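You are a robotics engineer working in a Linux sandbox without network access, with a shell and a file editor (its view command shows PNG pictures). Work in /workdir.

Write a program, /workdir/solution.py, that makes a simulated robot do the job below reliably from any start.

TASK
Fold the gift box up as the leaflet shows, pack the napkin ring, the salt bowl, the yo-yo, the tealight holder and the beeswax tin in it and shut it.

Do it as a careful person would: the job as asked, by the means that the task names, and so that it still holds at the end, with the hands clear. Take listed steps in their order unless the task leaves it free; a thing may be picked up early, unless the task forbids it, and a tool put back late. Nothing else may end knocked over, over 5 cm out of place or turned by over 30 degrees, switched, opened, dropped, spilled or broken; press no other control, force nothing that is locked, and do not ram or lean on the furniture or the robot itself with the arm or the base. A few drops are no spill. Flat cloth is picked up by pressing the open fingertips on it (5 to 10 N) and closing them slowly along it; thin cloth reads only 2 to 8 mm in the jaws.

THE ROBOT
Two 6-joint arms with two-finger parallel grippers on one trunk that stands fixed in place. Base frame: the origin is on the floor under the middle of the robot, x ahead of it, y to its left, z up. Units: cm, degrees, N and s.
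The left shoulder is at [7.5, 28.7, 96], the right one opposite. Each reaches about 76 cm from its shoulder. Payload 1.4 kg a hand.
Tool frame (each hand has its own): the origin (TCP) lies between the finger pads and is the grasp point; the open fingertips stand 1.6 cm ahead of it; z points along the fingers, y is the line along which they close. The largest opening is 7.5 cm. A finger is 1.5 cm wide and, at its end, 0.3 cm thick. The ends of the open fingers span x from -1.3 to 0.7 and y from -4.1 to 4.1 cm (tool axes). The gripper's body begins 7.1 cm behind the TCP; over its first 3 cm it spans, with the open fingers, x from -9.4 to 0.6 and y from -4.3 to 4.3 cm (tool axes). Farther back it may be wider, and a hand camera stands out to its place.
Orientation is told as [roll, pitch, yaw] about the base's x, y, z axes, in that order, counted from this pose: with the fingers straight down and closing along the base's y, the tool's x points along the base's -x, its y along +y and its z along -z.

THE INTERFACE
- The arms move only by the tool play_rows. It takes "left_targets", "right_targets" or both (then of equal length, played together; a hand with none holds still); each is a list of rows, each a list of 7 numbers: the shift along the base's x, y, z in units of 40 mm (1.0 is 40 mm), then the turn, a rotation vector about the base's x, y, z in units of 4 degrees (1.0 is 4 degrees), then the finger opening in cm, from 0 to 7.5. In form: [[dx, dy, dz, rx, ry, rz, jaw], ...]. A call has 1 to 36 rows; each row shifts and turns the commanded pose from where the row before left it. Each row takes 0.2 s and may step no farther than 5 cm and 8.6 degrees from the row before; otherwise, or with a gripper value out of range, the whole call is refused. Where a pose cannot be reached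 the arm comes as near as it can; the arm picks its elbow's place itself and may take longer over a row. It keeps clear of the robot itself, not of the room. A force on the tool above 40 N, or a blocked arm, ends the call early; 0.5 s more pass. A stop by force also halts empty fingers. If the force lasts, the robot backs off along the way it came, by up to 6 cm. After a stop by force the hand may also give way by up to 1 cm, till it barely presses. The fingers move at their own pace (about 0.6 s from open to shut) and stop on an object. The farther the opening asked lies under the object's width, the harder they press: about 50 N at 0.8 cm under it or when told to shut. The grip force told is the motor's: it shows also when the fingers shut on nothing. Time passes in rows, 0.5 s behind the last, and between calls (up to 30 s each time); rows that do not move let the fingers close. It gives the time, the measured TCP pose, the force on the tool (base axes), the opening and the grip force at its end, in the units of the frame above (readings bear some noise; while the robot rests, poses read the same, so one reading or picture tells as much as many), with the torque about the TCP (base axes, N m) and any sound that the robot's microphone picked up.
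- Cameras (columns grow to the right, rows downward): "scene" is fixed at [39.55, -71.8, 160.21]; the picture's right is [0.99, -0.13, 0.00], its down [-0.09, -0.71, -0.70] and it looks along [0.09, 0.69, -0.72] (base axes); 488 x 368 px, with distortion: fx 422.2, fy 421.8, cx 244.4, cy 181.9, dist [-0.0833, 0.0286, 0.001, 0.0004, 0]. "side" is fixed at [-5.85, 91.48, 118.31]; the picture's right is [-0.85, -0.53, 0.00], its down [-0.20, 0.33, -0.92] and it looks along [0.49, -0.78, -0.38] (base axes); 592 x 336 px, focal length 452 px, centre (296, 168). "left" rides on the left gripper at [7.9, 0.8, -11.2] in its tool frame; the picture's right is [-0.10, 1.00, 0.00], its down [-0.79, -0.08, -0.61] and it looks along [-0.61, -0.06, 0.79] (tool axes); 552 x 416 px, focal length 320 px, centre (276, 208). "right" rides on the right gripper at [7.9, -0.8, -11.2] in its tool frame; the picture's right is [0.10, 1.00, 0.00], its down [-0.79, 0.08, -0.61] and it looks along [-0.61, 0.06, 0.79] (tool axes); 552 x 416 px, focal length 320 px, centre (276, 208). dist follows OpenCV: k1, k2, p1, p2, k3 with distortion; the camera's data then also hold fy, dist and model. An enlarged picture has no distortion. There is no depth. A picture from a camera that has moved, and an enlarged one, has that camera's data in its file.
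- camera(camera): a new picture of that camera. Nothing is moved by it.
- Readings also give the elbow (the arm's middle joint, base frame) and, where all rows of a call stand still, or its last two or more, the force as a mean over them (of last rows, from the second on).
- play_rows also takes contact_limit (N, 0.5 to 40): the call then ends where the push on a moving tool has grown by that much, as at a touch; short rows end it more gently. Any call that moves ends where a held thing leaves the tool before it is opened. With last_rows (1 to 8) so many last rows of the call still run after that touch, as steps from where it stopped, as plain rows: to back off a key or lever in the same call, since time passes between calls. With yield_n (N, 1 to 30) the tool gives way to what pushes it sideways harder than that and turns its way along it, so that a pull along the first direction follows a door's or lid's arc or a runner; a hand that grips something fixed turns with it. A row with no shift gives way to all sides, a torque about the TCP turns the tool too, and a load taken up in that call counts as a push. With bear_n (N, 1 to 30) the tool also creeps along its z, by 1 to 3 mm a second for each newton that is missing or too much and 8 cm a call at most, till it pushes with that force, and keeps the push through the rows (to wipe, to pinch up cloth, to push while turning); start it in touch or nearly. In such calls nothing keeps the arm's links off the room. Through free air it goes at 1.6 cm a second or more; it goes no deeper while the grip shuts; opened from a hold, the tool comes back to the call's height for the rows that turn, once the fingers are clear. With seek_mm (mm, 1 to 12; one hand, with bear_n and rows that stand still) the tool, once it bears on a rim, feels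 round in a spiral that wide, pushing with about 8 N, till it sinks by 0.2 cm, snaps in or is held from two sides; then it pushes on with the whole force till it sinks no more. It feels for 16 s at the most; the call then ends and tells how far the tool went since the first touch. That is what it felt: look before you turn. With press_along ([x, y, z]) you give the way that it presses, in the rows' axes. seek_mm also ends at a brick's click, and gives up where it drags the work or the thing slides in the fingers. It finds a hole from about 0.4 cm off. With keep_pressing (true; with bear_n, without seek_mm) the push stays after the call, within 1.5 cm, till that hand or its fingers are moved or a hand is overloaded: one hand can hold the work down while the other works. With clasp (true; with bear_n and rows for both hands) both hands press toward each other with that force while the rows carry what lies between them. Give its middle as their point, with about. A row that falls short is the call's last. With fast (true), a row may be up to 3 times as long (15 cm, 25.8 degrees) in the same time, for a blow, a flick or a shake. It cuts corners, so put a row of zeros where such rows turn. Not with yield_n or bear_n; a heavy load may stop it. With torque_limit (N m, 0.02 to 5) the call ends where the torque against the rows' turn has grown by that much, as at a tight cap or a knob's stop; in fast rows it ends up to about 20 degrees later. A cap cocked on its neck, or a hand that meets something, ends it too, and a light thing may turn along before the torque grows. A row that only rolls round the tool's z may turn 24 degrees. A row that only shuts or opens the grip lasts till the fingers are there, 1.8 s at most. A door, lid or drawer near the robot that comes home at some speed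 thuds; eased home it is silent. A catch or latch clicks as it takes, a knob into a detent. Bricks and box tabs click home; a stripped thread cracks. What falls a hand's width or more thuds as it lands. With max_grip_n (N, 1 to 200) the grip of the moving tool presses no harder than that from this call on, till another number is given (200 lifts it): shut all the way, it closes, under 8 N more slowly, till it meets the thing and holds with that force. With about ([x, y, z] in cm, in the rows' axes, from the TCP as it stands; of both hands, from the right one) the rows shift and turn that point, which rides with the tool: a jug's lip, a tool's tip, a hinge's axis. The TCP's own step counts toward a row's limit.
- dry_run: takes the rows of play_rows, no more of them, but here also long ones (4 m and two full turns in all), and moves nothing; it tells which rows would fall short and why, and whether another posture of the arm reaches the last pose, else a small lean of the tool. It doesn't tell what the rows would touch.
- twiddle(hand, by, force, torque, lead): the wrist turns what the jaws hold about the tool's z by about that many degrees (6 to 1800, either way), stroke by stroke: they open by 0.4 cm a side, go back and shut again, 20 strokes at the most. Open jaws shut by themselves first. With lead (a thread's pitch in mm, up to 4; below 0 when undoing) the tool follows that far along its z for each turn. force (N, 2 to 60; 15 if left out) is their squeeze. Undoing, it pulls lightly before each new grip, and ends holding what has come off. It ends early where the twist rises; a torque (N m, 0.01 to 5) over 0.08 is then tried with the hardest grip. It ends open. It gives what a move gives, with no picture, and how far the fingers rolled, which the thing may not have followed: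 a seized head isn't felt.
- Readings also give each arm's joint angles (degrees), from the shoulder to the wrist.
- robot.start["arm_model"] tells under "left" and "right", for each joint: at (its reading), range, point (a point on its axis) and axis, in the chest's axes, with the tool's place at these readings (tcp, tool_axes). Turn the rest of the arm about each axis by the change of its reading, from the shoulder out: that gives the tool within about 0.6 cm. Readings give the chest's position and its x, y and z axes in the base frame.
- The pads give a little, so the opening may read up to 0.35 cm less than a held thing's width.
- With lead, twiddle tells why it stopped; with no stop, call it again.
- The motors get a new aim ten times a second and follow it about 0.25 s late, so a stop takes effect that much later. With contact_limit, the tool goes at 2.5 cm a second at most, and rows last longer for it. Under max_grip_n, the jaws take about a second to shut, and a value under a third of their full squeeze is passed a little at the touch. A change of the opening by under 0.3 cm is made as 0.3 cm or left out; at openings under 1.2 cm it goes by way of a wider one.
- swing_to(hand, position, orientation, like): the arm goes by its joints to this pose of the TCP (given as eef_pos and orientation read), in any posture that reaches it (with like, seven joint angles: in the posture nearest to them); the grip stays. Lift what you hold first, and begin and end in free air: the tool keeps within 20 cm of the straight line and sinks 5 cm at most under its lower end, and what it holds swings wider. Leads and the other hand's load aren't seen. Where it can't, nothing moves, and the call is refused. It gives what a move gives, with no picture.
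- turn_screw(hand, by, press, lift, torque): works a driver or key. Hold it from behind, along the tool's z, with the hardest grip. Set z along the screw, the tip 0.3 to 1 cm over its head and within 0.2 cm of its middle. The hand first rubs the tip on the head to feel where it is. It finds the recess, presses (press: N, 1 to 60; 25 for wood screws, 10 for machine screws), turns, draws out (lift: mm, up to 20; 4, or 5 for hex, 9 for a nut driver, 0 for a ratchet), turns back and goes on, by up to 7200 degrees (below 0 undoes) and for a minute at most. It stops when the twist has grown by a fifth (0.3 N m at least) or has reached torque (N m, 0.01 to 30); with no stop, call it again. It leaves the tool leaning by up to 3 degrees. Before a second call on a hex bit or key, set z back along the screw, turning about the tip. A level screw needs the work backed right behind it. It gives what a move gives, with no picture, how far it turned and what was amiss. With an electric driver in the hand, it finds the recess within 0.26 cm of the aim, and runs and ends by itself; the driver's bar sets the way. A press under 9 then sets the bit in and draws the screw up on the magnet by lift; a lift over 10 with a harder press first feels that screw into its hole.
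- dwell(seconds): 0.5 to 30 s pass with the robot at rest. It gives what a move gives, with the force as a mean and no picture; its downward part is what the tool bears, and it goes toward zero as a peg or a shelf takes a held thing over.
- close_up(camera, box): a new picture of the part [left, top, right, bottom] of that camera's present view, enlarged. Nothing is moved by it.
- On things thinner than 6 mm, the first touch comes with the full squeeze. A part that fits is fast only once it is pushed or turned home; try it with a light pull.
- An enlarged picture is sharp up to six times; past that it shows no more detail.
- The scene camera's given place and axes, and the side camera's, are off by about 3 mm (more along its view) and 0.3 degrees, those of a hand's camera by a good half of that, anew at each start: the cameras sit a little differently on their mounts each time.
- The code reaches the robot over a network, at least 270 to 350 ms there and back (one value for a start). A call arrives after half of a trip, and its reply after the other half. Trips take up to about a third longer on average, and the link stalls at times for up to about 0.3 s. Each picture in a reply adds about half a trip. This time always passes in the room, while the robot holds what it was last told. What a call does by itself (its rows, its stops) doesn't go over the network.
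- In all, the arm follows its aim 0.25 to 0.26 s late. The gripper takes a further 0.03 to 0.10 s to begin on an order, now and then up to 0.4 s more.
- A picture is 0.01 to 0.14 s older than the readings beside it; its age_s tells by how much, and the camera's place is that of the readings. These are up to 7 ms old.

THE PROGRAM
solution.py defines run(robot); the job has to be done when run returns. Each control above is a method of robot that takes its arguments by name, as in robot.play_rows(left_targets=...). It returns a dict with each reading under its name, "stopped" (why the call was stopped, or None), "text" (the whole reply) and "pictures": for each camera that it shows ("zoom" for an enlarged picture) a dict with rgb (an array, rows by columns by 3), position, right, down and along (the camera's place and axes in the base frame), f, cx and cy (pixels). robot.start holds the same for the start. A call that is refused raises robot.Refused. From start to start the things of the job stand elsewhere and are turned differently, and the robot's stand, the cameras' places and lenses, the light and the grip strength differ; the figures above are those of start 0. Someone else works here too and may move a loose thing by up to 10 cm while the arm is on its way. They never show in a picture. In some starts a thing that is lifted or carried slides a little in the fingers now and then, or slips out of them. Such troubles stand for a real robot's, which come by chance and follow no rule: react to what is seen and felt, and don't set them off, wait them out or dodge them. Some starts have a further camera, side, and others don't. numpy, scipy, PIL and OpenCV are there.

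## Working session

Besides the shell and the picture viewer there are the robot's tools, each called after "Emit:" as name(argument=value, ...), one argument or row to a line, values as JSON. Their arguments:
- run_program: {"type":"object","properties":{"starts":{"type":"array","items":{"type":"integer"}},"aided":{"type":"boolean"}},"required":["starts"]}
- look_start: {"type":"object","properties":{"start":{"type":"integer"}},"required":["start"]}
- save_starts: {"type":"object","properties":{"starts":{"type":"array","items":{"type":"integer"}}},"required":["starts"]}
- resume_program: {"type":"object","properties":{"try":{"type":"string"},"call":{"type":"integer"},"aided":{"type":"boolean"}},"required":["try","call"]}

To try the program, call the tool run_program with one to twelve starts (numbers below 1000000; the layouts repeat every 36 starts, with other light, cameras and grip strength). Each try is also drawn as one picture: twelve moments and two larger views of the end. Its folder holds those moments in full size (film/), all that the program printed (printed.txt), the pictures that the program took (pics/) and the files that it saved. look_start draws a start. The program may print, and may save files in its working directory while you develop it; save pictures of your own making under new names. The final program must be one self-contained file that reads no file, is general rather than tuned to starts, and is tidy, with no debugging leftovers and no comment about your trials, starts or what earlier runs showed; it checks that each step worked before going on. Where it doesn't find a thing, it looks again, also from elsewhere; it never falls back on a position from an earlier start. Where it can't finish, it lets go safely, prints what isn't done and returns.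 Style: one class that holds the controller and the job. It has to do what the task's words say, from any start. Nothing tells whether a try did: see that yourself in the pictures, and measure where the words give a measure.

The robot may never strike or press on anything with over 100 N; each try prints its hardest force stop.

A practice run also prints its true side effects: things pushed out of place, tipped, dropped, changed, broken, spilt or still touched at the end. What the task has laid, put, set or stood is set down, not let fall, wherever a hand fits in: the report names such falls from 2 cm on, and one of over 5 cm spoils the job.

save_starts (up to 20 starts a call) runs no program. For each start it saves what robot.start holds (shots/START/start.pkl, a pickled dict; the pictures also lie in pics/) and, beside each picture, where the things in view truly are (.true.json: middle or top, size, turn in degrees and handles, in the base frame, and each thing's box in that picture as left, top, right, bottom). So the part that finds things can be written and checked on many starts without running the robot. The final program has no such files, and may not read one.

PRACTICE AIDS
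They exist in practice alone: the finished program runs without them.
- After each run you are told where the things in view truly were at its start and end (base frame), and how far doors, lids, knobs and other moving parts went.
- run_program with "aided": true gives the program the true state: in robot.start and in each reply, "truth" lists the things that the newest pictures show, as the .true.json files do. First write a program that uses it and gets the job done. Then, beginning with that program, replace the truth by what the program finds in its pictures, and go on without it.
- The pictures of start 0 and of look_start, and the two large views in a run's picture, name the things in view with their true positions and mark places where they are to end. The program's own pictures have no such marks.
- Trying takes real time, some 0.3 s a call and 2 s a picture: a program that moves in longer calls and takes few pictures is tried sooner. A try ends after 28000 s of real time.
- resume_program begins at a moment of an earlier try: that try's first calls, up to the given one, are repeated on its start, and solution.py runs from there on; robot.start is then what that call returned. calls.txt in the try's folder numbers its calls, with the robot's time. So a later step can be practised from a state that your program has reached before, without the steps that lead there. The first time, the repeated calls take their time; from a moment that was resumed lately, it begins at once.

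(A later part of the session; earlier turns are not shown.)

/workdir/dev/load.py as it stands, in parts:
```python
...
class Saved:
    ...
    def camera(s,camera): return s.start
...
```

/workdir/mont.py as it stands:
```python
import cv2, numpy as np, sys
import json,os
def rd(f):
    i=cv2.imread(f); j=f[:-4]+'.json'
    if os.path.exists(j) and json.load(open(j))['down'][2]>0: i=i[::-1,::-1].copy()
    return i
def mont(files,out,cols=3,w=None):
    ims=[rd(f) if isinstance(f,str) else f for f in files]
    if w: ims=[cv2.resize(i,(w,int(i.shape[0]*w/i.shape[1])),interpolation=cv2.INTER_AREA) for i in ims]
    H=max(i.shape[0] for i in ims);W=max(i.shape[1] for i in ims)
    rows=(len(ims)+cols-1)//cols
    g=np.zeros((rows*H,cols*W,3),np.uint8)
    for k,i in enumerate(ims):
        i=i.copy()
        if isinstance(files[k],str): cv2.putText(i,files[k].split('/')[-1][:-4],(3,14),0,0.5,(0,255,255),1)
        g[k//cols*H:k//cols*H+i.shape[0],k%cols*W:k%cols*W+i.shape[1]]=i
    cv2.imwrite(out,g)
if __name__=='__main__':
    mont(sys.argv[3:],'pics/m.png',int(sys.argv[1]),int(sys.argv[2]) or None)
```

View /workdir/pics/m.png

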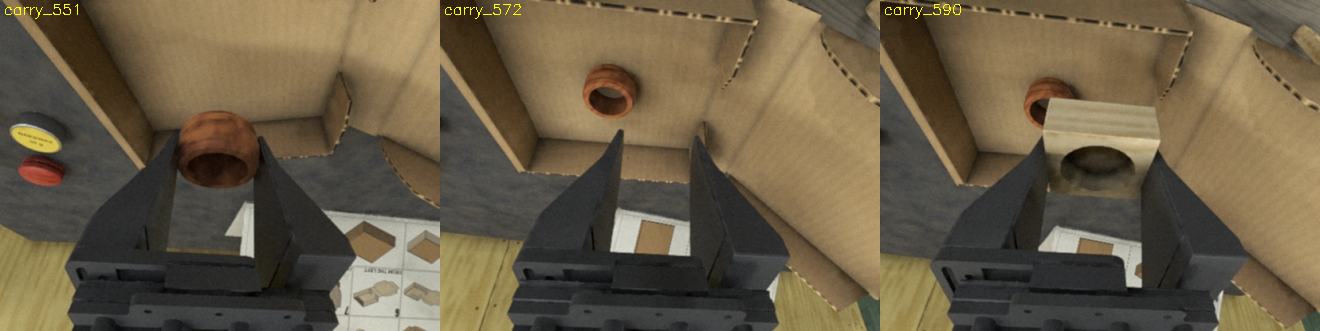

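```bash
cd /workdir && P=runs/125_start4038/pics; F=$(ls $P | grep png | sort -n | awk -F_ '$1>=480 && $1<=660' ); echo $F; python3 mont.py 6 300 $(for f in $F; do echo $P/$f; done | head -42)
```

```text
487_left.png 498_left.png 505_left.png 515_left.png 526_left.png 535_left.png 542_left.png 551_left.png 565_right.png 569_right.png 574_right.png 583_right.png 587_right.png 592_right.png 602_right.png 607_right.png 611_right.png 615_right.png 620_right.png 629_right.png 633_right.png 638_right.png 648_right.png 652_right.png 657_right.png
```

View /workdir/pics/m.png

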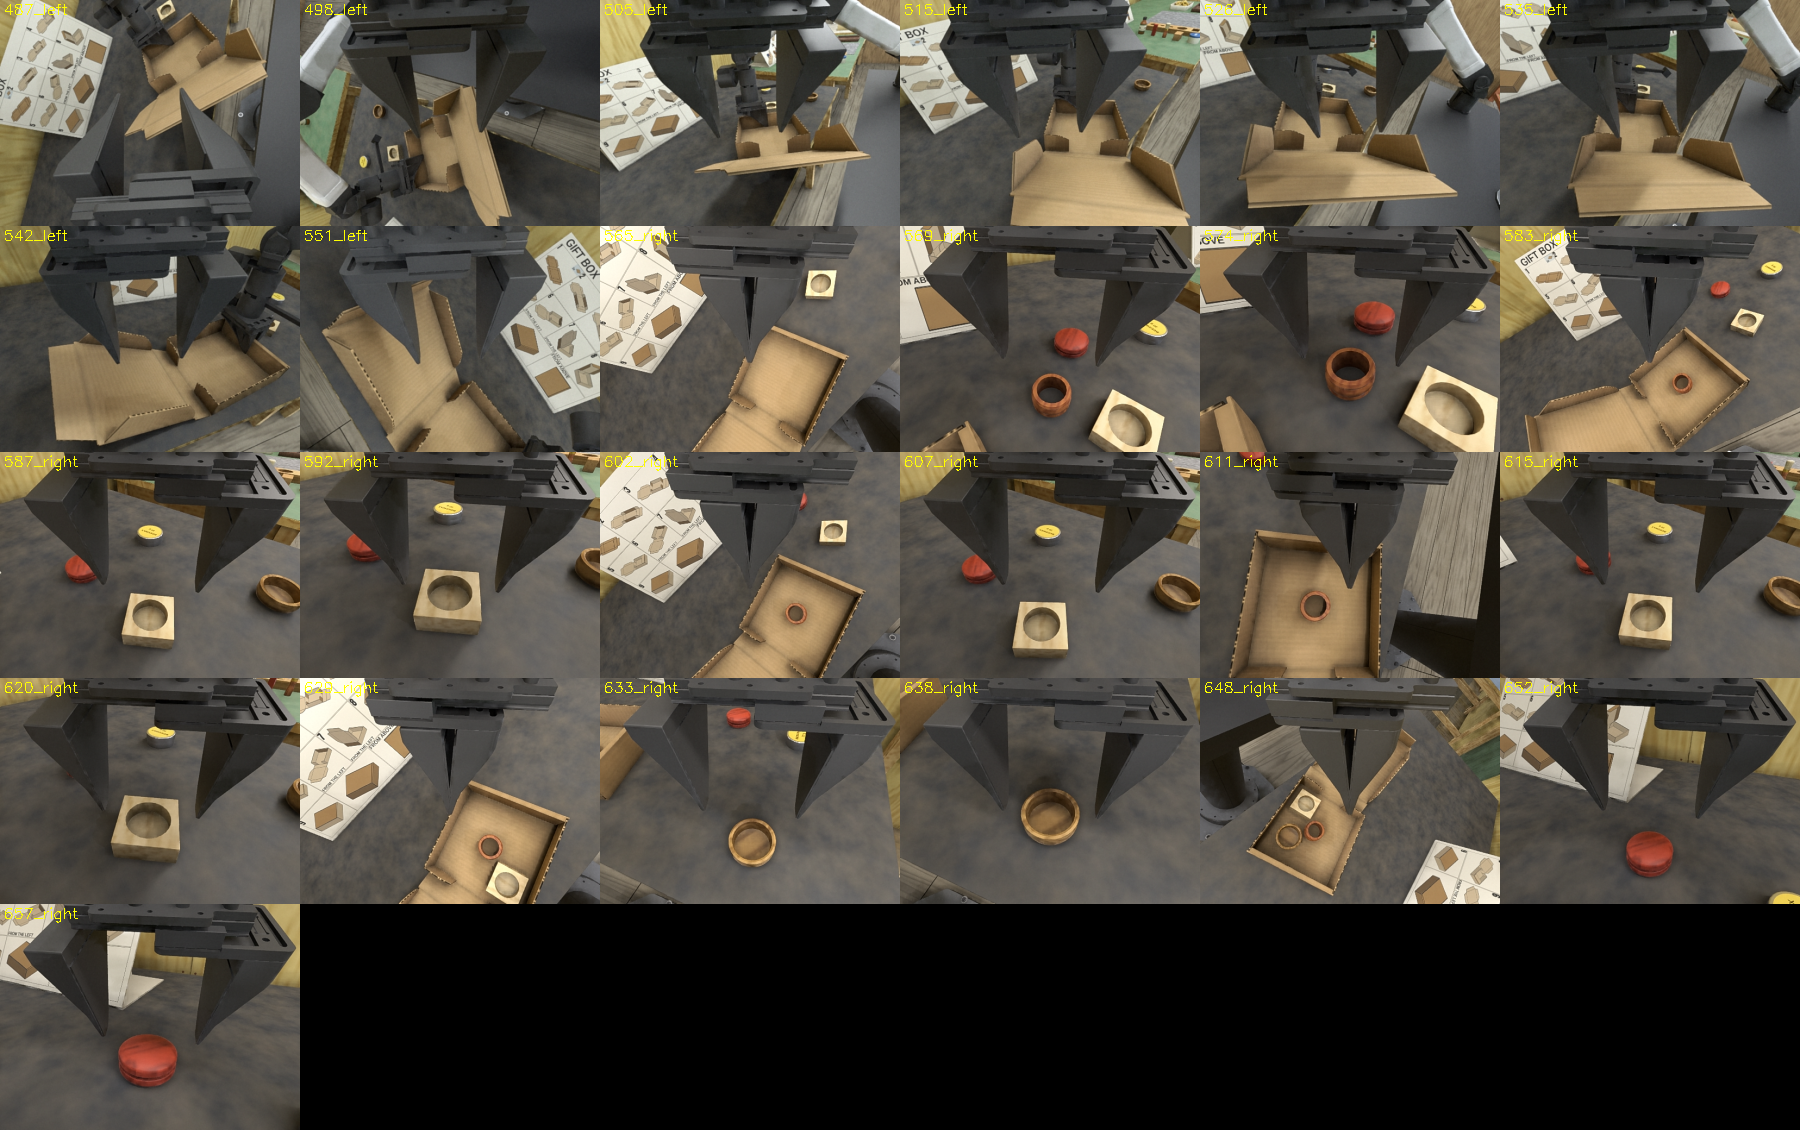

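```bash
cd /workdir && P=runs/125_start4038/pics; F=$(ls $P | grep png | sort -n | awk -F_ '$1>=660 && $1<=900' ); echo $F; python3 mont.py 6 300 $(for f in $F; do echo $P/$f; done | head -36); sed -n '/^65[0-9] /,/^700 /p' runs/125_start4038/calls.txt | head -5; tail -3 runs/125_start4038/calls.txt
```

```text
667_right.png 671_right.png 675_right.png 678_right.png 681_right.png 685_right.png 690_right.png 695_right.png 702_right.png 706_right.png 709_right.png 712_right.png 715_right.png 718_right.png 721_right.png 724_right.png 727_right.png 730_right.png 739_left.png 743_left.png 746_left.png 749_left.png 752_left.png 755_left.png 758_left.png 761_left.png 764_left.png 767_left.png 772_right.png 775_right.png 778_right.png 781_right.png 785_right.png 788_right.png 791_right.png 794_right.png 797_right.png 800_right.png 804_right.png 809_right.png 814_right.png 823_right.png 827_right.png 830_right.png 833_right.png 837_right.png 840_right.png 843_right.png 848_left.png 851_left.png 854_left.png 857_left.png 860_left.png 863_left.png 866_left.png 869_left.png 872_left.png 877_right.png 880_right.png 883_right.png 887_right.png 890_right.png 893_right.png 896_right.png 899_right.png
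650 2003.5 s play_rows
651 2005.5 s dwell
652 2005.8 s camera
653 2011.0 s play_rows
654 2013.1 s dwell
1155 3192.8 s play_rows
1156 3194.8 s dwell
1157 3195.1 s camera
```

View /workdir/pics/m.png

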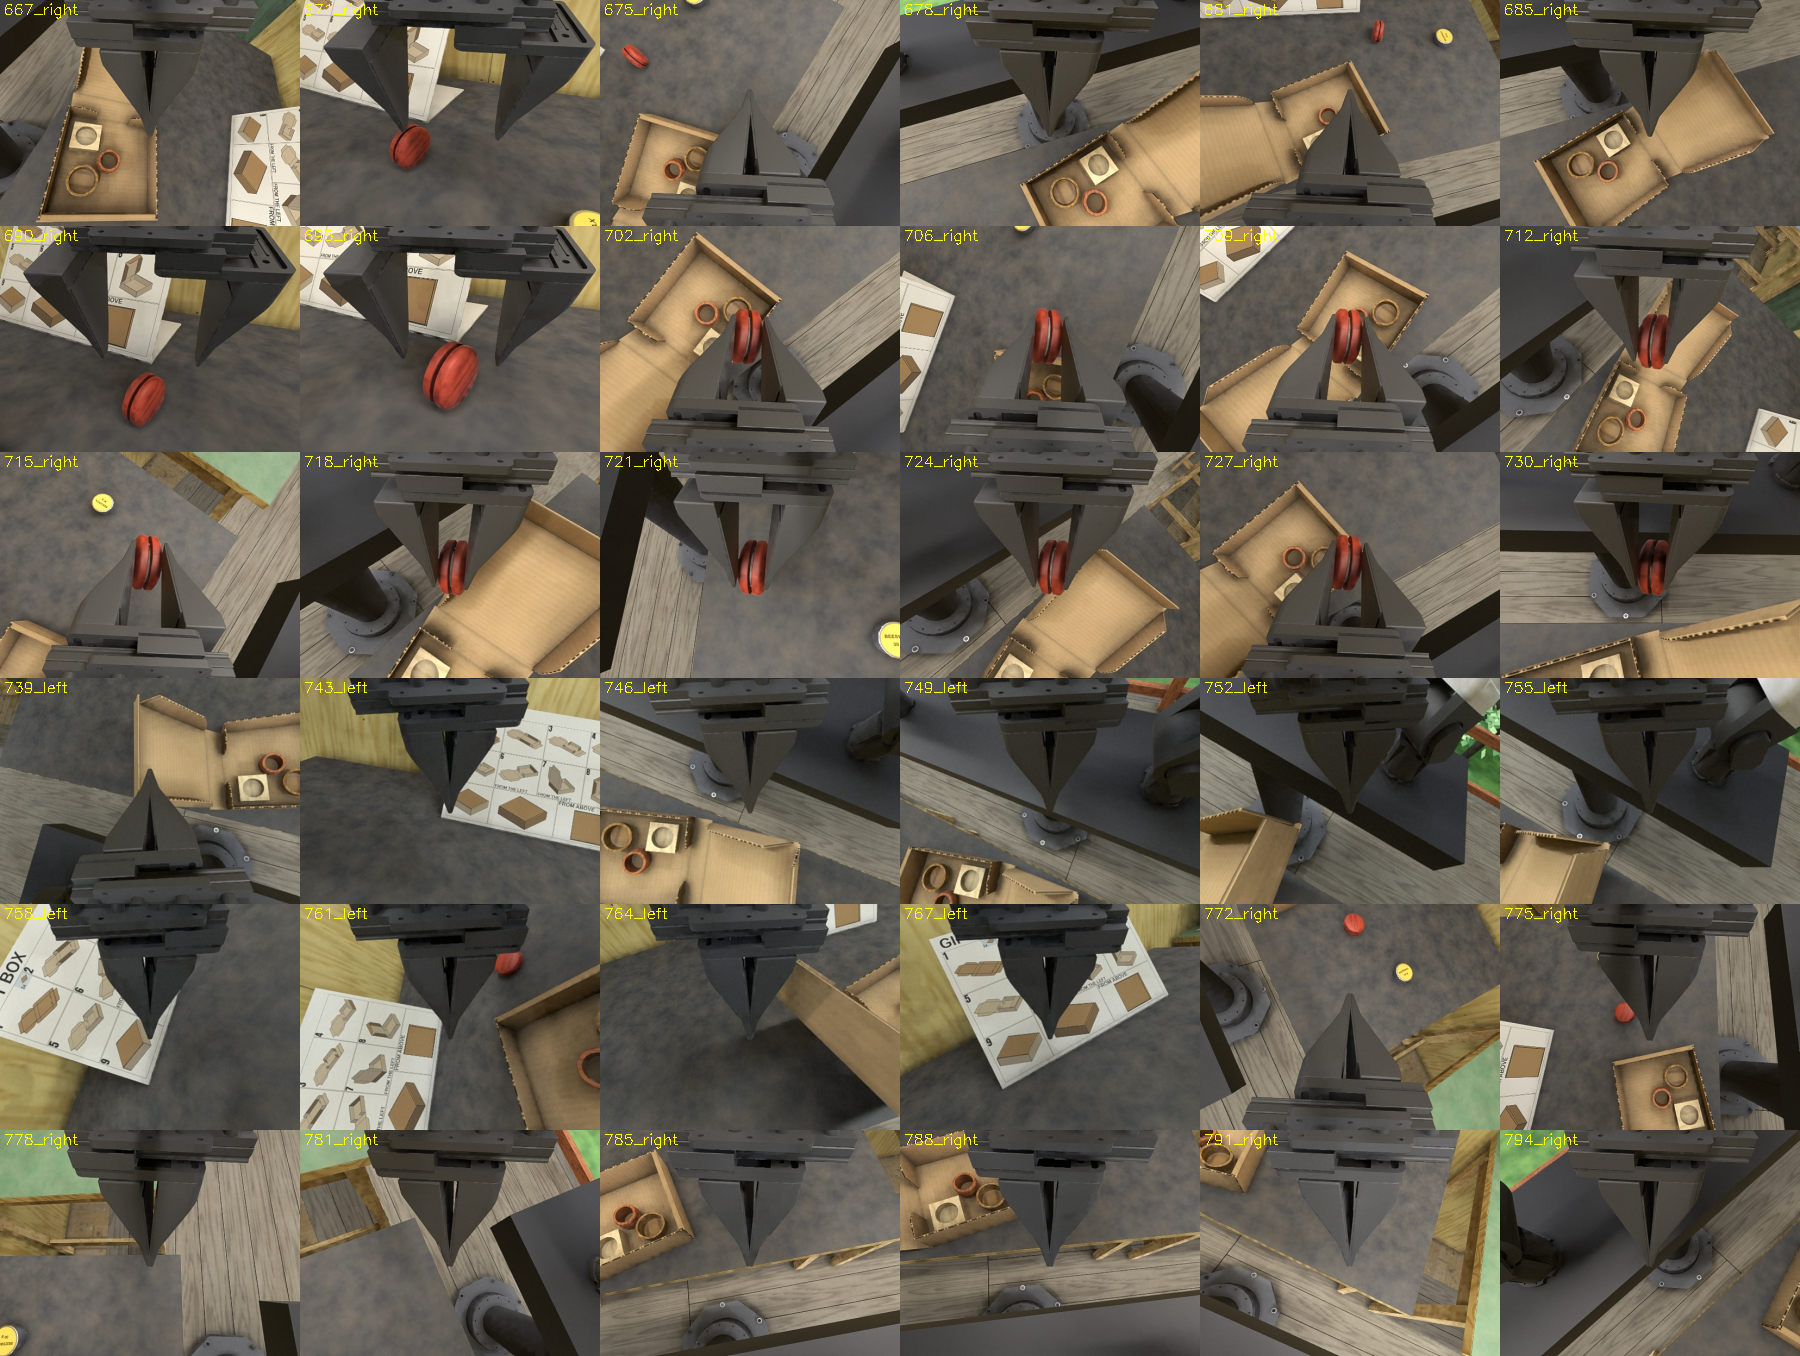

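```bash
cd /workdir && P=runs/125_start4038/pics; python3 mont.py 3 552 $P/657_right.png $P/671_right.png $P/690_right.png $P/695_right.png $P/702_right.png $P/721_right.png; cp pics/m.png pics/m1.png; P=runs/125_start4062/pics; F=$(ls $P | grep png | sort -n | awk -F_ '$1>=540' ); echo $F; python3 mont.py 6 300 $(for f in $F; do echo $P/$f; done | head -36); cat $P/../printed.txt; ls runs/125_start4038/film; cat runs/125_start4038/pics/702_right.json
```

```text
549_left.png 552_left.png 561_left.png 568_left.png 577_left.png 590_right.png 595_right.png 600_right.png 611_right.png 615_right.png 619_right.png 622_right.png 625_right.png 628_right.png 631_right.png 635_right.png 638_right.png 641_right.png 644_right.png 647_right.png 650_right.png 653_right.png 659_left.png 662_left.png 665_left.png 668_left.png 671_left.png 675_left.png 678_left.png 681_left.png 684_left.png 687_left.png 690_left.png 695_right.png 698_right.png 701_right.png 704_right.png 707_right.png 710_right.png 713_right.png 717_right.png 720_right.png 723_right.png 726_right.png 730_right.png 735_left.png 741_right.png 745_right.png 748_right.png 751_right.png 754_right.png 757_right.png 761_right.png 764_right.png 767_right.png 770_right.png 775_left.png 778_left.png 781_left.png 785_left.png 788_left.png 791_left.png 794_left.png 797_left.png 800_left.png 803_left.png 806_left.png 812_right.png 815_right.png 818_right.png 821_right.png 824_right.png 827_right.png 830_right.png 833_right.png 836_right.png 839_right.png 843_right.png 847_left.png 852_right.png 856_right.png 859_right.png 863_right.png 866_right.png 869_right.png 872_right.png 875_right.png 878_right.png 883_left.png 886_left.png 889_left.png 892_left.png 895_left.png 898_left.png 901_left.png 904_left.png 907_left.png 912_right.png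 915_right.png 919_right.png 922_right.png 925_right.png 928_right.png 931_right.png 934_right.png 937_right.png 940_right.png 943_right.png 947_right.png 951_right.png 956_right.png 965_right.png 969_right.png 974_right.png 984_right.png 988_right.png 993_right.png 1002_right.png 1006_right.png 1011_right.png 1020_right.png 1024_right.png 1029_right.png 1039_right.png 1043_right.png 1053_right.png 1062_right.png
Trouble in packing the gifts: not found: napkin ring
Trouble in packing the gifts: not found: napkin ring
The box is folded, packed and shut.
00_0s.png
01_78s.png
02_138s.png
03_280s.png
04_573s.png
05_793s.png
06_1096s.png
07_1353s.png
08_1848s.png
09_2533s.png
10_2812s.png
11_3195s.png
{"position": [33.57, -1.4, 110.08], "right": [-0.5796, -0.8068, 0.1147], "down": [-0.813, 0.582, -0.0146], "along": [-0.0549, -0.1018, -0.9933], "f": 319.6, "cx": 276.0, "cy": 208.0, "age_s": 0.02}
```

View /workdir/pics/m1.png

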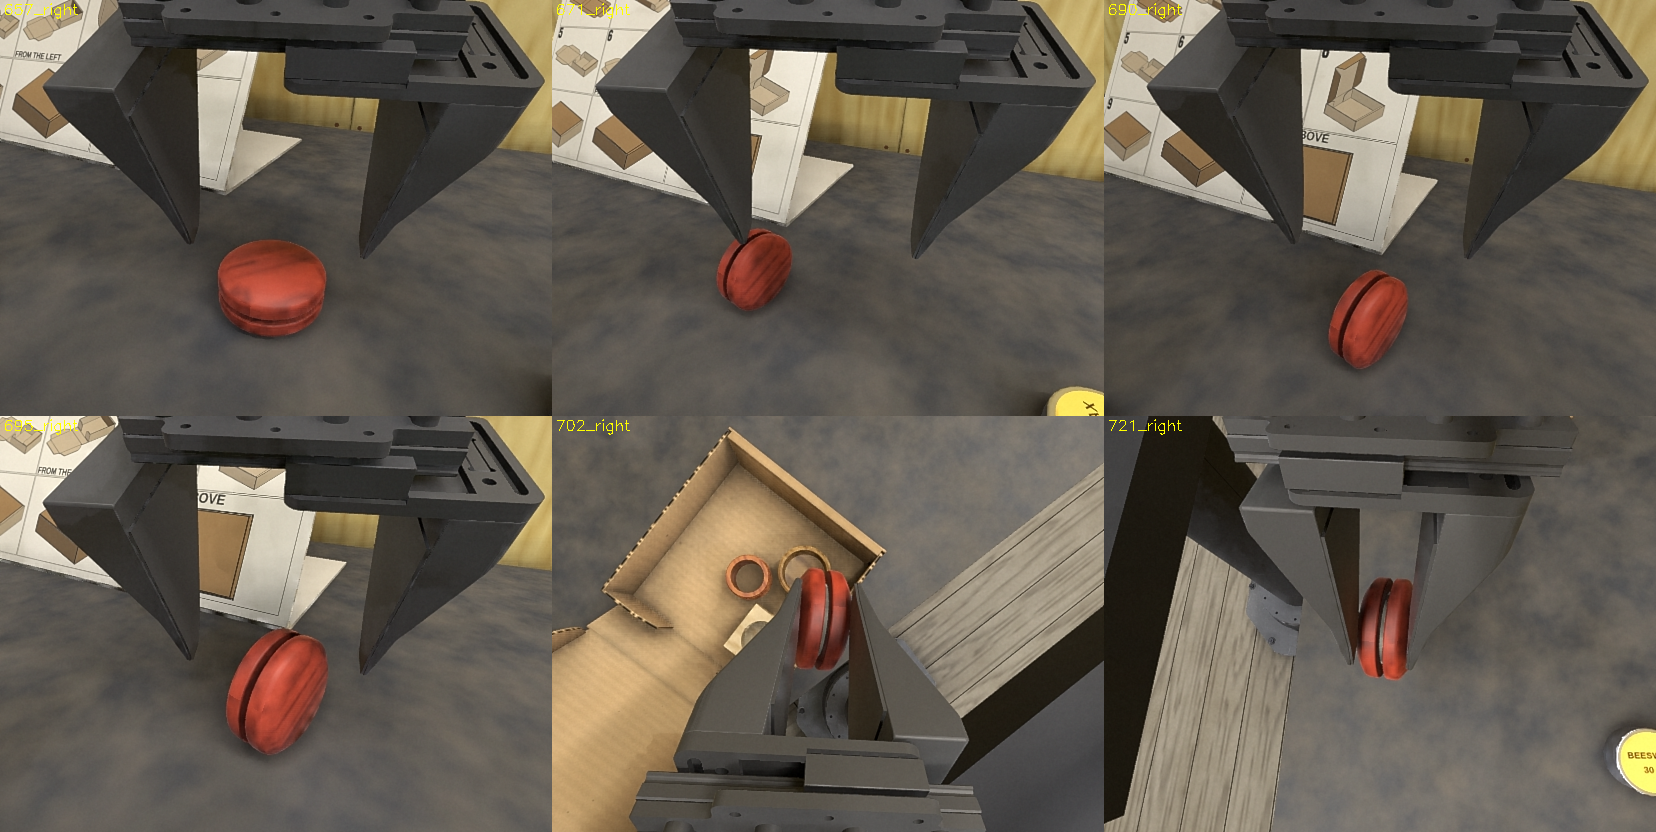

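View /workdir/pics/m.png

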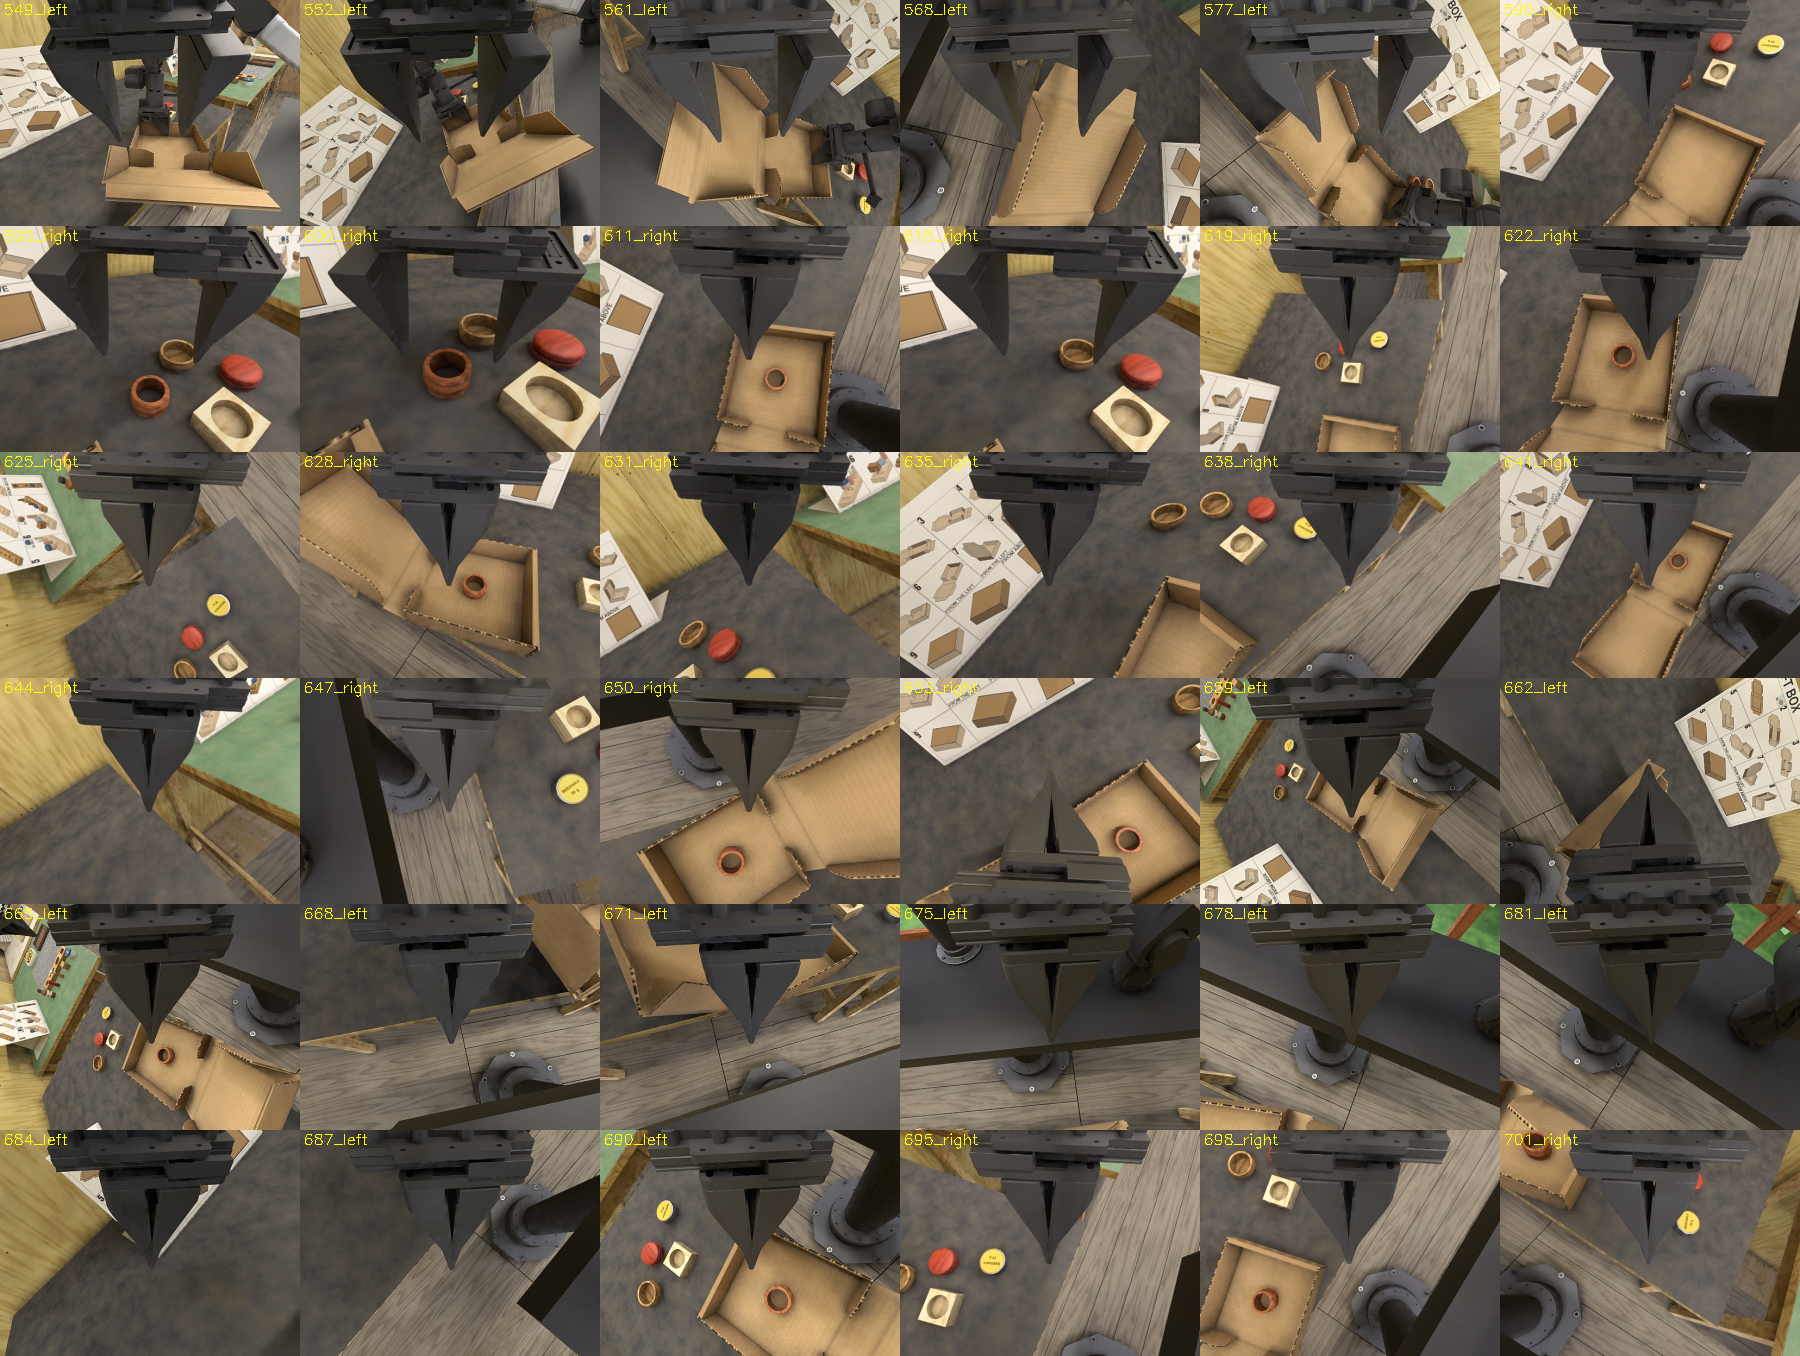

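```bash
cd /workdir && cat mk2.py; ls -t dev | head -40; cat dev/g2.py 2>/dev/null | head -120
```

```text
"""mk2.py EXPERIMENT [RUN CALL]: builds solution.py from src/, the harness and an experiment; 'final' builds the real one."""
import sys,glob,pickle,zlib,base64
src=''.join(open(f).read() for f in sorted(glob.glob('/workdir/src/[1-9]*.py')))
if sys.argv[1]!='final':
    st=''
    if len(sys.argv)>2:
        f=glob.glob('/workdir/runs/%s/state_%s.pkl'%(sys.argv[2],sys.argv[3]))[0]; st=base64.b64encode(zlib.compress(pickle.dumps(pickle.load(open(f,'rb'))[0]))).decode(); src+='\nSTATE_FILE=%r\n'%f
    src+='\nSTATE=%r\n'%st+open('/workdir/dev/harness.py').read()+open('/workdir/dev/%s.py'%sys.argv[1]).read()
open('/workdir/solution.py','w').write(src); compile(src,'solution.py','exec')
harness.py
g4.py
g3.py
g2.py
strokes.py
load.py
edges.json
t_blank.py
sub.py
feat.py
g1.py
calvals.py
f17.py
f13.py
lib3.py
ctl2.py
f16.py
f15.py
f11.py
f14.py
f12.py
b11.py
b10.py
lay.py
b9.py
b8.py
b7.py
f10.py
b6.py
f9.py
b5.py
srch.py
b4.py
box0.py
f8.py
b3.py
col1.py
a10.py
dry3.pkl
e17.py
def experiment(robot):
    s=Dev(robot); done=getattr(s,'stepno',None) or {2:3,3:4,4:6,5:10,6:11,7:12,8:14,9:15,10:16,11:17}.get(getattr(s,'done',0),0)
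    side=lambda g,*a:['LS' if g<0 else 'RS']; fw=lambda *a:['FW','WT','IW']
    traced(s,'stroke',side,slice(-1,None)); traced(s,'crease_side',side,slice(-5,-3)); traced(s,'slide_box',lambda *a:['LS','RS'],slice(1,2)); traced(s,'draw_nearer',lambda:[],slice(0))
    traced(s,'fold_ear',lambda g,e:['LR'[g>0]+'FB'[e>0]+'E','LR'[g>0]+'S'],slice(5,7)); traced(s,'raise_front',fw,slice(-3,None)); traced(s,'roll_front',fw); traced(s,'sink_tabs',fw); traced(s,'fold_back',lambda:['BW'],slice(-4,-1))
    traced(s,'fold_wing',lambda g:['LR'[g>0]+'W'],slice(-5,-2)); traced(s,'fold_flap',lambda:['FL'],slice(-4,-2)); traced(s,'crease_lid',lambda:['BW','LID'],slice(-4,-2)); traced(s,'shut',lambda:['BW','LID','FL'],slice(-6,None))
    traced(s,'transfer',lambda *a:[],slice(-4,-1))
    for s.stepno,st in list(enumerate(s.steps(),1))[done:]:
        if not s.attempt(*st): say('GAVE UP',st[0]); return
        if s.stepno==1: say('cal',len(s.mis),s.mis.max().round(1),s.boxerr(),'edge',s.edge)
        if s.stepno in (2,17): say('gifts',s.gifterr(),'depth',s.depth())
        s.save(st[0])
    say('DONE',' '.join('%s=%.0f'%x for x in s.robot.ang.items()))
```

```bash
cd /workdir && cat dev/harness.py; cat dev/g4.py; cat lg.sh; ls runs/124_start3033 | head -30; ls *.py; cat mockall.sh
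```

```text
import pickle, time, traceback, base64, zlib
np.set_printoptions(precision=2, suppress=True, linewidth=250)
LOG = open('log.txt', 'w')
import builtins
def say(*a): builtins.print(*a, file=LOG, flush=True)
import sys
print = lambda *a: say('PRINT', *a, [f.name for f in traceback.extract_tb(sys.exc_info()[2]) if f.name not in ('g','mb','move','move_both','attempt','play')][-4:], [f.line[:60] for f in traceback.extract_tb(sys.exc_info()[2]) if 'self.move(' in f.line or 'self.travel(' in f.line][:1])
TRUE = {'left front ear':'LFE','right front ear':'RFE','left back ear':'LBE','right back ear':'RBE','left side':'LS','right side':'RS','front wall':'FW','wall top':'WT','inner wall':'IW','back wall':'BW','lid':'LID','left lid wing':'LW','right lid wing':'RW','lid flap':'FL'}
MINE = {**TRUE, 'front':'FW','top':'WT','inner':'IW','back':'BW','left wing':'LW','right wing':'RW','flap':'FL'}
def boxpose(truth):
    d = {t['name']: t for t in truth}; c = np.array(d['gift box']['centre'])
    ref = {'left side':(-9.15,0),'right side':(9.15,0),'front wall':(0,-9.65),'back wall':(0,9.65)}
    A = [(0,0)]; B = [c[:2]]
    for k, v in ref.items():
        if 'gift box '+k in d: A.append(v); B.append(d['gift box '+k]['pivot'][:2])
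    A = np.array(A)@[1,1j]; B = np.array(B)@[1,1j]
    y = np.angle(np.sum((B-B.mean())*np.conj(A-A.mean()))) if len(A) > 2 else np.radians(d['gift box']['yaw']); o = B.mean()-A.mean()*np.exp(1j*y)
    return on_table(o.real, o.imag, np.degrees(y))
class Spy:
    def __init__(s, robot): s.r = robot; s.start = robot.start; s.Refused = robot.Refused; s.n = 0; s.true = {}; s.ang = {}; s.last = robot.start; s.note()
    def note(s):
        s.fresh = set()
        for t in s.last.get('truth') or []:
            s.true[t['name']] = t
            if 'now' in t and t['name'][9:] in TRUE: s.ang[TRUE[t['name'][9:]]] = t['now']; s.fresh.add(TRUE[t['name'][9:]])
    def __getattr__(s, a):
        def call(**k):
            s.n += 1; r = s.last = getattr(s.r, a)(**k); s.note()
            if a == 'swing_to': say('   > resync', k['hand'])
            for l in r.get('text', '').splitlines():
                if not l.startswith(('left_','right_','time_s','chest','truth','left joints','right joints','stops so far','taken')) and 'of its own' not in l: say('   >', s.n, l[:130])
            return r
        return call
class Dev(GiftBoxJob):
    def __init__(s, robot):
        super().__init__(Spy(robot))
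        if STATE:
            d = pickle.loads(zlib.decompress(base64.b64decode(STATE))); s.robot.n = d.pop('calls'); s.edge = 26.0; s.end = -36.0; s.__dict__.update(d)
    def save(s, tag):
        d = {k: v for k, v in s.__dict__.items() if k not in ('robot', 'reply') and not callable(v)}
        pickle.dump(({**d, 'calls': s.robot.n}, {k: v for k, v in s.reply.items() if k != 'pictures'}), open(f'state_{s.robot.n}.pkl', 'wb'))
        say('==', tag, 'call', s.robot.n, 't', round(s.reply['time_s']), 'cpu', round(time.process_time()))
    def make_view(s, camera, picture):
        v = super().make_view(camera, picture)
        pickle.dump({**{k: x for k, x in v.items() if k not in ('rgb', 'card')}, 'raw': cv2.imencode('.png', picture['rgb'])[1], 'clear': np.packbits(v['clear'] > 0), 'box': s.box, 'folds': dict(s.folds), 'gifts': dict(s.gifts), 'truth': s.robot.last.get('truth')}, open(f'view_{s.robot.n:03d}.pkl', 'wb'))
        return v
    def solve_errors(s, *a):
        s.mis = super().solve_errors(*a); return s.mis
    def measure(s, view, box, free):
        s.cam = view['camera'][0]; return super().measure(view, box, free)
    def view_of(s, *a, **k):
        SHARE[0] = ''; return super().view_of(*a, **k)
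    def believe(s, fit, enough):
        ok = super().believe(fit, enough); free = fit.folds
        say(' look', s.robot.n, s.cam, SHARE[0][:-1][-40:], '(%.1f,%.1f,%.0f)' % (*s.box[:2, 3], yaw_of(s.box)), s.boxerr(), ' '.join('%s=%.0f/%.0f' % (MINE[n], s.folds.get(n, 0), s.robot.ang.get(MINE[n], np.nan)) for n in free))
        return ok
    def boxerr(s):
        try: e = offset(inv(boxpose(s.robot.last['truth']))@s.box); return 'err%.1f,%.1f,%.1f' % (e[0], e[1], e[5])
        except Exception: return ''
    def gifterr(s):
        return ' '.join('%s:%.1f,%.1f' % (n[:4], *(p[:2, 3]-s.robot.true[n]['centre'][:2])) + (',%.0f' % ((yaw_of(p)-s.robot.true[n]['yaw']+45) % 90-45) if n[0] == 't' else '') for n, p in s.gifts.items() if n in s.robot.true)
    def state(s, tag='', *hs, only=None):
        out = []; Fi = inv(s.frame)
        for h in hs:
            M = s.place_of(h); k = s.aim[h]
            out.append(f"{h[0]}{apply(Fi@M, s.tip_point(k['tip'], s.opening(h))).round(1)} dR{(Fi[:3,:3]@to_vector(M[:3,:3]@k['pose'][:3,:3].T)).round().astype(int)} w{s.opening(h)} g{s.reply[h+'_gripper_force']:.0f} F{(Fi[:3,:3]@s.reply[h+'_contact_force']).round().astype(int)}")
        say(tag, s.boxerr(), ' '.join('%s=%.0f' % (k, a) for k, a in sorted(s.robot.ang.items()) if abs(a) > 1.5 and k in s.robot.fresh and (not only or k in only)), *out)
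def traced(s,name,only,part=slice(-4,None),watch=True):
    f=getattr(s,name)
    def g(*a,**k):
        m=s.move_both; tr=[]
        def mb(paths,**o):
            m(paths,**o); h=list(paths)[0]; tr.append('/'.join('%.0f'%s.robot.ang[n] if n in s.robot.fresh else '?' for n in only(*a))+'w%.1f'%s.opening(h)+'F%.0f'%norm(np.array(s.reply[h+'_contact_force'])))
        if watch: s.move_both=mb
        try: return f(*a,**k)
        finally:
            s.__dict__.pop('move_both',None); say(name,*[x for x in a if np.size(x)==1],*k.values(),' '.join(tr[part]))
    g.__name__=name
    setattr(s,name,g)
SHARE = ['']
_fit_box = fit_box
def fit_box(*a, **k):
    r = _fit_box(*a, **k); SHARE[0] += '%.2f%s ' % (r.share, ''.join('!' + MINE.get(n, n) for n in r.amiss)); return r
def run(robot):
    try: experiment(robot)
    except Exception as e: say('Error', repr(e)[:150], [(f.name, f.lineno) for f in traceback.extract_tb(e.__traceback__)][2:][-7:])
def zoom(s,tag,at=(0,-8,4),r=14):
    for cam in ('scene',):
        p=s.robot.start['pictures'].get(cam) or s.robot.camera(camera=cam)['pictures'][cam]
        M=pose(axes(p['along'],p['down']),p['position']); c=apply(inv(M)@s.box,at); u,v=c[:2]/c[2]*p['f']+(p['cx'],p['cy']); k=r*p['f']/c[2]
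        z=s.robot.close_up(camera=cam,box=[int(u-k),int(v-k*.7),int(u+k),int(v+k*.7)])['pictures']['zoom']; cv2.imwrite(f'z_{tag}.png',z['rgb'][...,::-1])
    for cam in HANDS: cv2.imwrite(f'z_{tag}_{cam}.png',s.robot.camera(camera=cam)['pictures'][cam]['rgb'][...,::-1])
def fine(s,only,pics=()):
    m=s.move_both; n=[0]
    def mb(paths,**o):
        h=list(paths)[0]; keys=paths[h]
        for i in range(len(keys)):
            m({h:keys[i:i+1]},**{k:v for k,v in o.items() if k!='hold' or i==len(keys)-1}); n[0]+=1
            s.state(' k%d'%n[0],h,only=only)
            if n[0] in pics: zoom(s,'%02d'%n[0])
    s.move_both=mb
_check = GiftBoxJob.check_packing
def check_packing(s, arrived):
    k = len(s.packed) + len(arrived); _check(s, arrived); say(' packed', len(s.packed) == k, *['%s(%.1f,%.1f)' % (n[:4], *s.in_box(n)) for n in s.gifts if s.inside(n)])
Dev.check_packing = check_packing
_fit_gift = fit_gift
def fit_gift(view, ignored, name, near):
    r = _fit_gift(view, ignored, name, near); LAST[0] = r[:2, 3] - near; return r
LAST = [0]
_below = GiftBoxJob.lies_below
def lies_below(s, hand, name):
    ok = _below(s, hand, name); R = s.aim[hand]['pose']
    say(' below', s.robot.n, name[:4], ok, 'dip%.0f' % np.degrees(np.arcsin(-R[2, 2])), 'off%.1f lat%.1f' % (norm(LAST[0]), LAST[0] @ R[:2, 1])); return ok
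Dev.lies_below = lies_below
_send = GiftBoxJob.send
def send(s, targets, **l):
    t = _send(s, targets, **l)
    st = [f.name for f in traceback.extract_stack() if f.name not in ('g','mb','move','move_both','attempt','play','send','run','experiment')][-3:]
    F = ' '.join(h[0] + str((s.frame[:3,:3].T @ s.reply[h + '_contact_force']).round().astype(int)) + 'p' + str((s.frame[:3,:3].T @ s.aim[h]['push']).round().astype(int)) for h in targets)
    if t: say('STOP', s.robot.n, st, str(t)[:60], F)
    elif max(norm(np.array(s.reply[h + '_contact_force'])) for h in targets) > 24: say('HIGH', s.robot.n, st, F)
    return t
Dev.send = send
def experiment(robot):
    s=Dev(robot); send=s.send
    def snd(targets,**l):
        h=list(targets)[0]; q0=s.angles(h); c0=s.command[h].copy()
        t=send(targets,**l)
        qs=joints(h,np.array([x[0] for x in targets[h]]))[0]
        say('send',s.robot.n,h,len(qs),'from',q0.round(),'to',qs[-1].round(),'got',np.array(s.reply[h+'_joint angles']).round(),'F',s.reply[h+'_contact_force'],t)
        if t:
            say(s.reply['text']); say(qs.round(1)); say(s.clearance(h,qs,0,s.obstacles()).round(1))
            for cam in s.robot.start['pictures']: cv2.imwrite(f'stop_{s.robot.n}_{cam}.png',s.robot.camera(camera=cam)['pictures'][cam]['rgb'][...,::-1])
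        return t
    s.send=snd
    try: s.calibrate()
    except RuntimeError as e: say('failed',e)
#!/bin/bash
# lg.sh [regex] [lines]: logs of all starts of the last run
cd /workdir; n=$(ls runs | tail -1 | cut -c1-3); for d in runs/${R:-$n}_*${S}; do echo "## $d $(tail -1 $d/calls.txt | cut -c1-30)"; grep -E "${1:-.}" $d/log.txt | cut -c1-${W:-200} | tail -${2:-60}; done; date +%H:%M
calls.txt
film
film.png
log.txt
pics
printed.txt
solution.py
state_121.pkl
state_167.pkl
state_250.pkl
state_269.pkl
state_282.pkl
state_295.pkl
state_309.pkl
state_322.pkl
state_336.pkl
state_428.pkl
state_448.pkl
state_479.pkl
state_503.pkl
state_518.pkl
state_527.pkl
state_621.pkl
state_644.pkl
state_79.pkl
view_002.pkl
view_004.pkl
view_006.pkl
view_008.pkl
view_013.pkl
final_b.py
final_c.py
mk2.py
mock.py
mock2.py
mont.py
rect.py
showtruth.py
solution.py
#!/bin/bash
# mockall.sh starts...: runs the mock on a snapshot of solution.py; output in /tmp/mock/out_N.txt
cp /workdir/solution.py /tmp/mock/snap.py; export SRC=/tmp/mock/snap.py G='TIGHT|rror|mock|PRINT|GAVE' OMP_NUM_THREADS=1 OPENBLAS_NUM_THREADS=1
echo "$@" | tr ' ' '\n' | xargs -P 2 -I{} sh -c 'python3 /workdir/mock2.py {} > /tmp/mock/out_{}.txt 2>&1; rm -f /tmp/mock/{}/view*'
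for n in "$@"; do uniq /tmp/mock/out_$n.txt | cut -c1-${W:-170} | tail -${T:-6}; done
```

```bash
cd /workdir && cat > solution.py <<'E'
import cv2
def run(robot):
    print({k: v for k, v in robot.start.items() if k.startswith('right') or k in ('stopped','heard')})
    print(robot.start['text'][:400])
    for c in ('right','side','scene'):
        try: robot.camera(camera=c)
        except Exception as e: print(e)
    robot.close_up(camera='scene', box=[170,60,370,210])
E
sed -n '628,637p' runs/125_start4038/calls.txt
```

```text
628 1956.5 s dwell
629 1956.8 s camera
630 1959.0 s play_rows
631 1962.4 s play_rows
632 1965.4 s play_rows
633 1968.2 s play_rows
634 1974.4 s play_rows
635 1976.4 s dwell
636 1976.7 s camera
637 1978.1 s play_rows
```

Emit:
resume_program(
  try="125_start4038",
  call=632,
  aided=true,
)

```text
start 4038: the program ran to its end; ended at 1967 s after 4 calls; force stops 0; side effects: yo-yo was let fall 3 cm into its place; picture: runs/126_start4038/film.png
truly, at the start (base frame, cm): gift box middle [45.1, 9.5, 74.1], turned 14.0 degrees; napkin ring middle [31.3, -21.4, 75.2], turned 132.0 degrees; gift box inside top [45.1, 9.6, 74.3], turned 14.0 degrees; salt bowl middle [34.6, -34.3, 75.2], turned -37.0 degrees; yo-yo middle [59.8, -21.9, 75.2], turned 135.0 degrees; tealight holder middle [41.5, -22.6, 75.2], turned 113.0 degrees; beeswax tin middle [57.2, -35.6, 75.0], turned 5.0 degrees; gift box left side middle [33.9, 6.7, 74.1], turned to 0.0 degrees (shut 90.0, open 0.0); gift box left front ear middle [36.8, -5.2, 74.1], turned to -0.0 degrees (shut 90.0, open 0.0); gift box left back ear middle [31.0, 18.4, 74.1], turned to 0.0 degrees (shut 90.0, open 0.0); gift box front wall middle [48.1, -2.3, 74.1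], turned to -0.0 degrees (shut 90.0, open 0.0); gift box wall top middle [48.7, -5.0, 74.1], turned to -0.0 degrees (shut 90.0, open 0.0); gift box back wall middle [42.2, 21.2, 74.1], turned to -0.0 degrees (shut 90.0, open 0.0); gift box inner wall middle [49.4, -7.7, 74.1], turned to 0.0 degrees (shut 90.0, open 0.0); gift box left lid wing middle [29.0, 30.2, 74.1], turned to 0.0 degrees (shut 90.0, open 0.0); gift box right side middle [56.4, 12.3, 74.1], turned to 0.0 degrees (shut 90.0, open 0.0)
truly, at the end (base frame, cm): gift box middle [40.1, 0.0, 74.1], turned 15.0 degrees; napkin ring middle [40.2, 0.3, 75.5], turned 163.0 degrees; gift box inside top [40.1, 0.2, 74.3], turned 15.0 degrees; salt bowl middle [37.0, -4.6, 75.5], turned 8.0 degrees; yo-yo middle [60.1, -16.2, 76.6], turned 171.0 degrees; tealight holder middle [34.2, 3.2, 75.5], turned -165.0 degrees; beeswax tin middle [57.2, -35.6, 75.0], turned 5.0 degrees; gift box right front ear middle [48.5, -7.4, 76.6], turned to 89.6 degrees (shut 90.0, open 0.0); gift box front wall middle [42.6, -9.3, 76.6], turned to 89.4 degrees (shut 90.0, open 0.0); gift box wall top middle [42.5, -9.0, 79.1], turned to 87.0 degrees (shut 90.0, open 0.0); gift box inner wall middle [42.4, -8.6, 76.7], turned to 92.1 degrees (shut 90.0, open 0.0); gift box right side middle [49.0, 2.4, 76.6], turned to 89.1 degrees (shut 90.0, open 0.0); gift box left front ear middle [36.5, -10.6, 76.6], turned to 89.6 degrees (shut 90.0, open 0.0); gift box lid flap middle [33.9, 23.9, 92.7], turned to 69.3 degrees (shut 90.0, open 0.0); gift box left side middle [31.3, -2.3, 76.6], turned to 90.7 degrees (shut 90.0, open 0.0); gift box right back ear middle [44.0, 10.7, 76.6], turned to 89.5 degrees (shut 90.0, open 0.0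)
truly, parts that move: gift box left side turns from 90 (shut) to 0 (open) degrees: 0 at the start, 0 to 140.9 on the way, 90.7 at the end; gift box left front ear turns from 90 (shut) to 0 (open) degrees: -0 at the start, -13.3 to 150 on the way, 89.6 at the end; gift box left back ear turns from 90 (shut) to 0 (open) degrees: 0 at the start, -13.3 to 153.3 on the way, 89 at the end; gift box front wall turns from 90 (shut) to 0 (open) degrees: -0 at the start, -0 to 90.7 on the way, 89.4 at the end; gift box wall top turns from 90 (shut) to 0 (open) degrees: -0 at the start, -0 to 98.3 on the way, 87 at the end; gift box back wall turns from 90 (shut) to 0 (open) degrees: -0 at the start, -0.2 to 90.7 on the way, 40 at the end; gift box inner wall turns from 90 (shut) to 0 (open) degrees: 0 at the start, 0 to 110.4 on the way, 92.1 at the end; gift box left lid wing turns from 90 (shut) to 0 (open) degrees: 0 at the start, 0 to 164.6 on the way, 97.8 at the end
{'stopped': None, 'right_eef_pos': [58.45, -16.74, 78.21], 'right_orientation': [-1.4, -12.8, 16.5], 'right_contact_force': [-2.6, -1.3, 1.0], 'right_ft_torque': [0.01, 0.02, 0.04], 'right_gripper_width': 5.91, 'right_gripper_force': 0.2, 'right_joint angles': [14.6, 78.2, 0.0, 22.9, 66.1, 90.9, -1.9], 'right_elbow': [32.9, -23.0, 101.39], "right joints allow a turn about the tool's z of": [120.0, -120.0]}
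time_s: 1965.4
left_eef_pos: [32.93, 49.12, 102.51]
left_orientation: [1.7, -19.8, 35.3]
left_contact_force: [-0.1, 0.1, -1.0]
left_ft_torque: [-0.03, -0.03, 0.0]
left_gripper_width: 0.0
left_gripper_force: 44.3
left_joint angles: [-34.5, 4.7, 0.0, 89.3, 66.2, 91.9, 0.8]
left_elbow: [9.39, 32.3, 122.29]
right_eef_pos: [58.45, -16.74, 78.21]
right_orientation: [-1.4, -12.8, 16.5]
right_contact_forc
```

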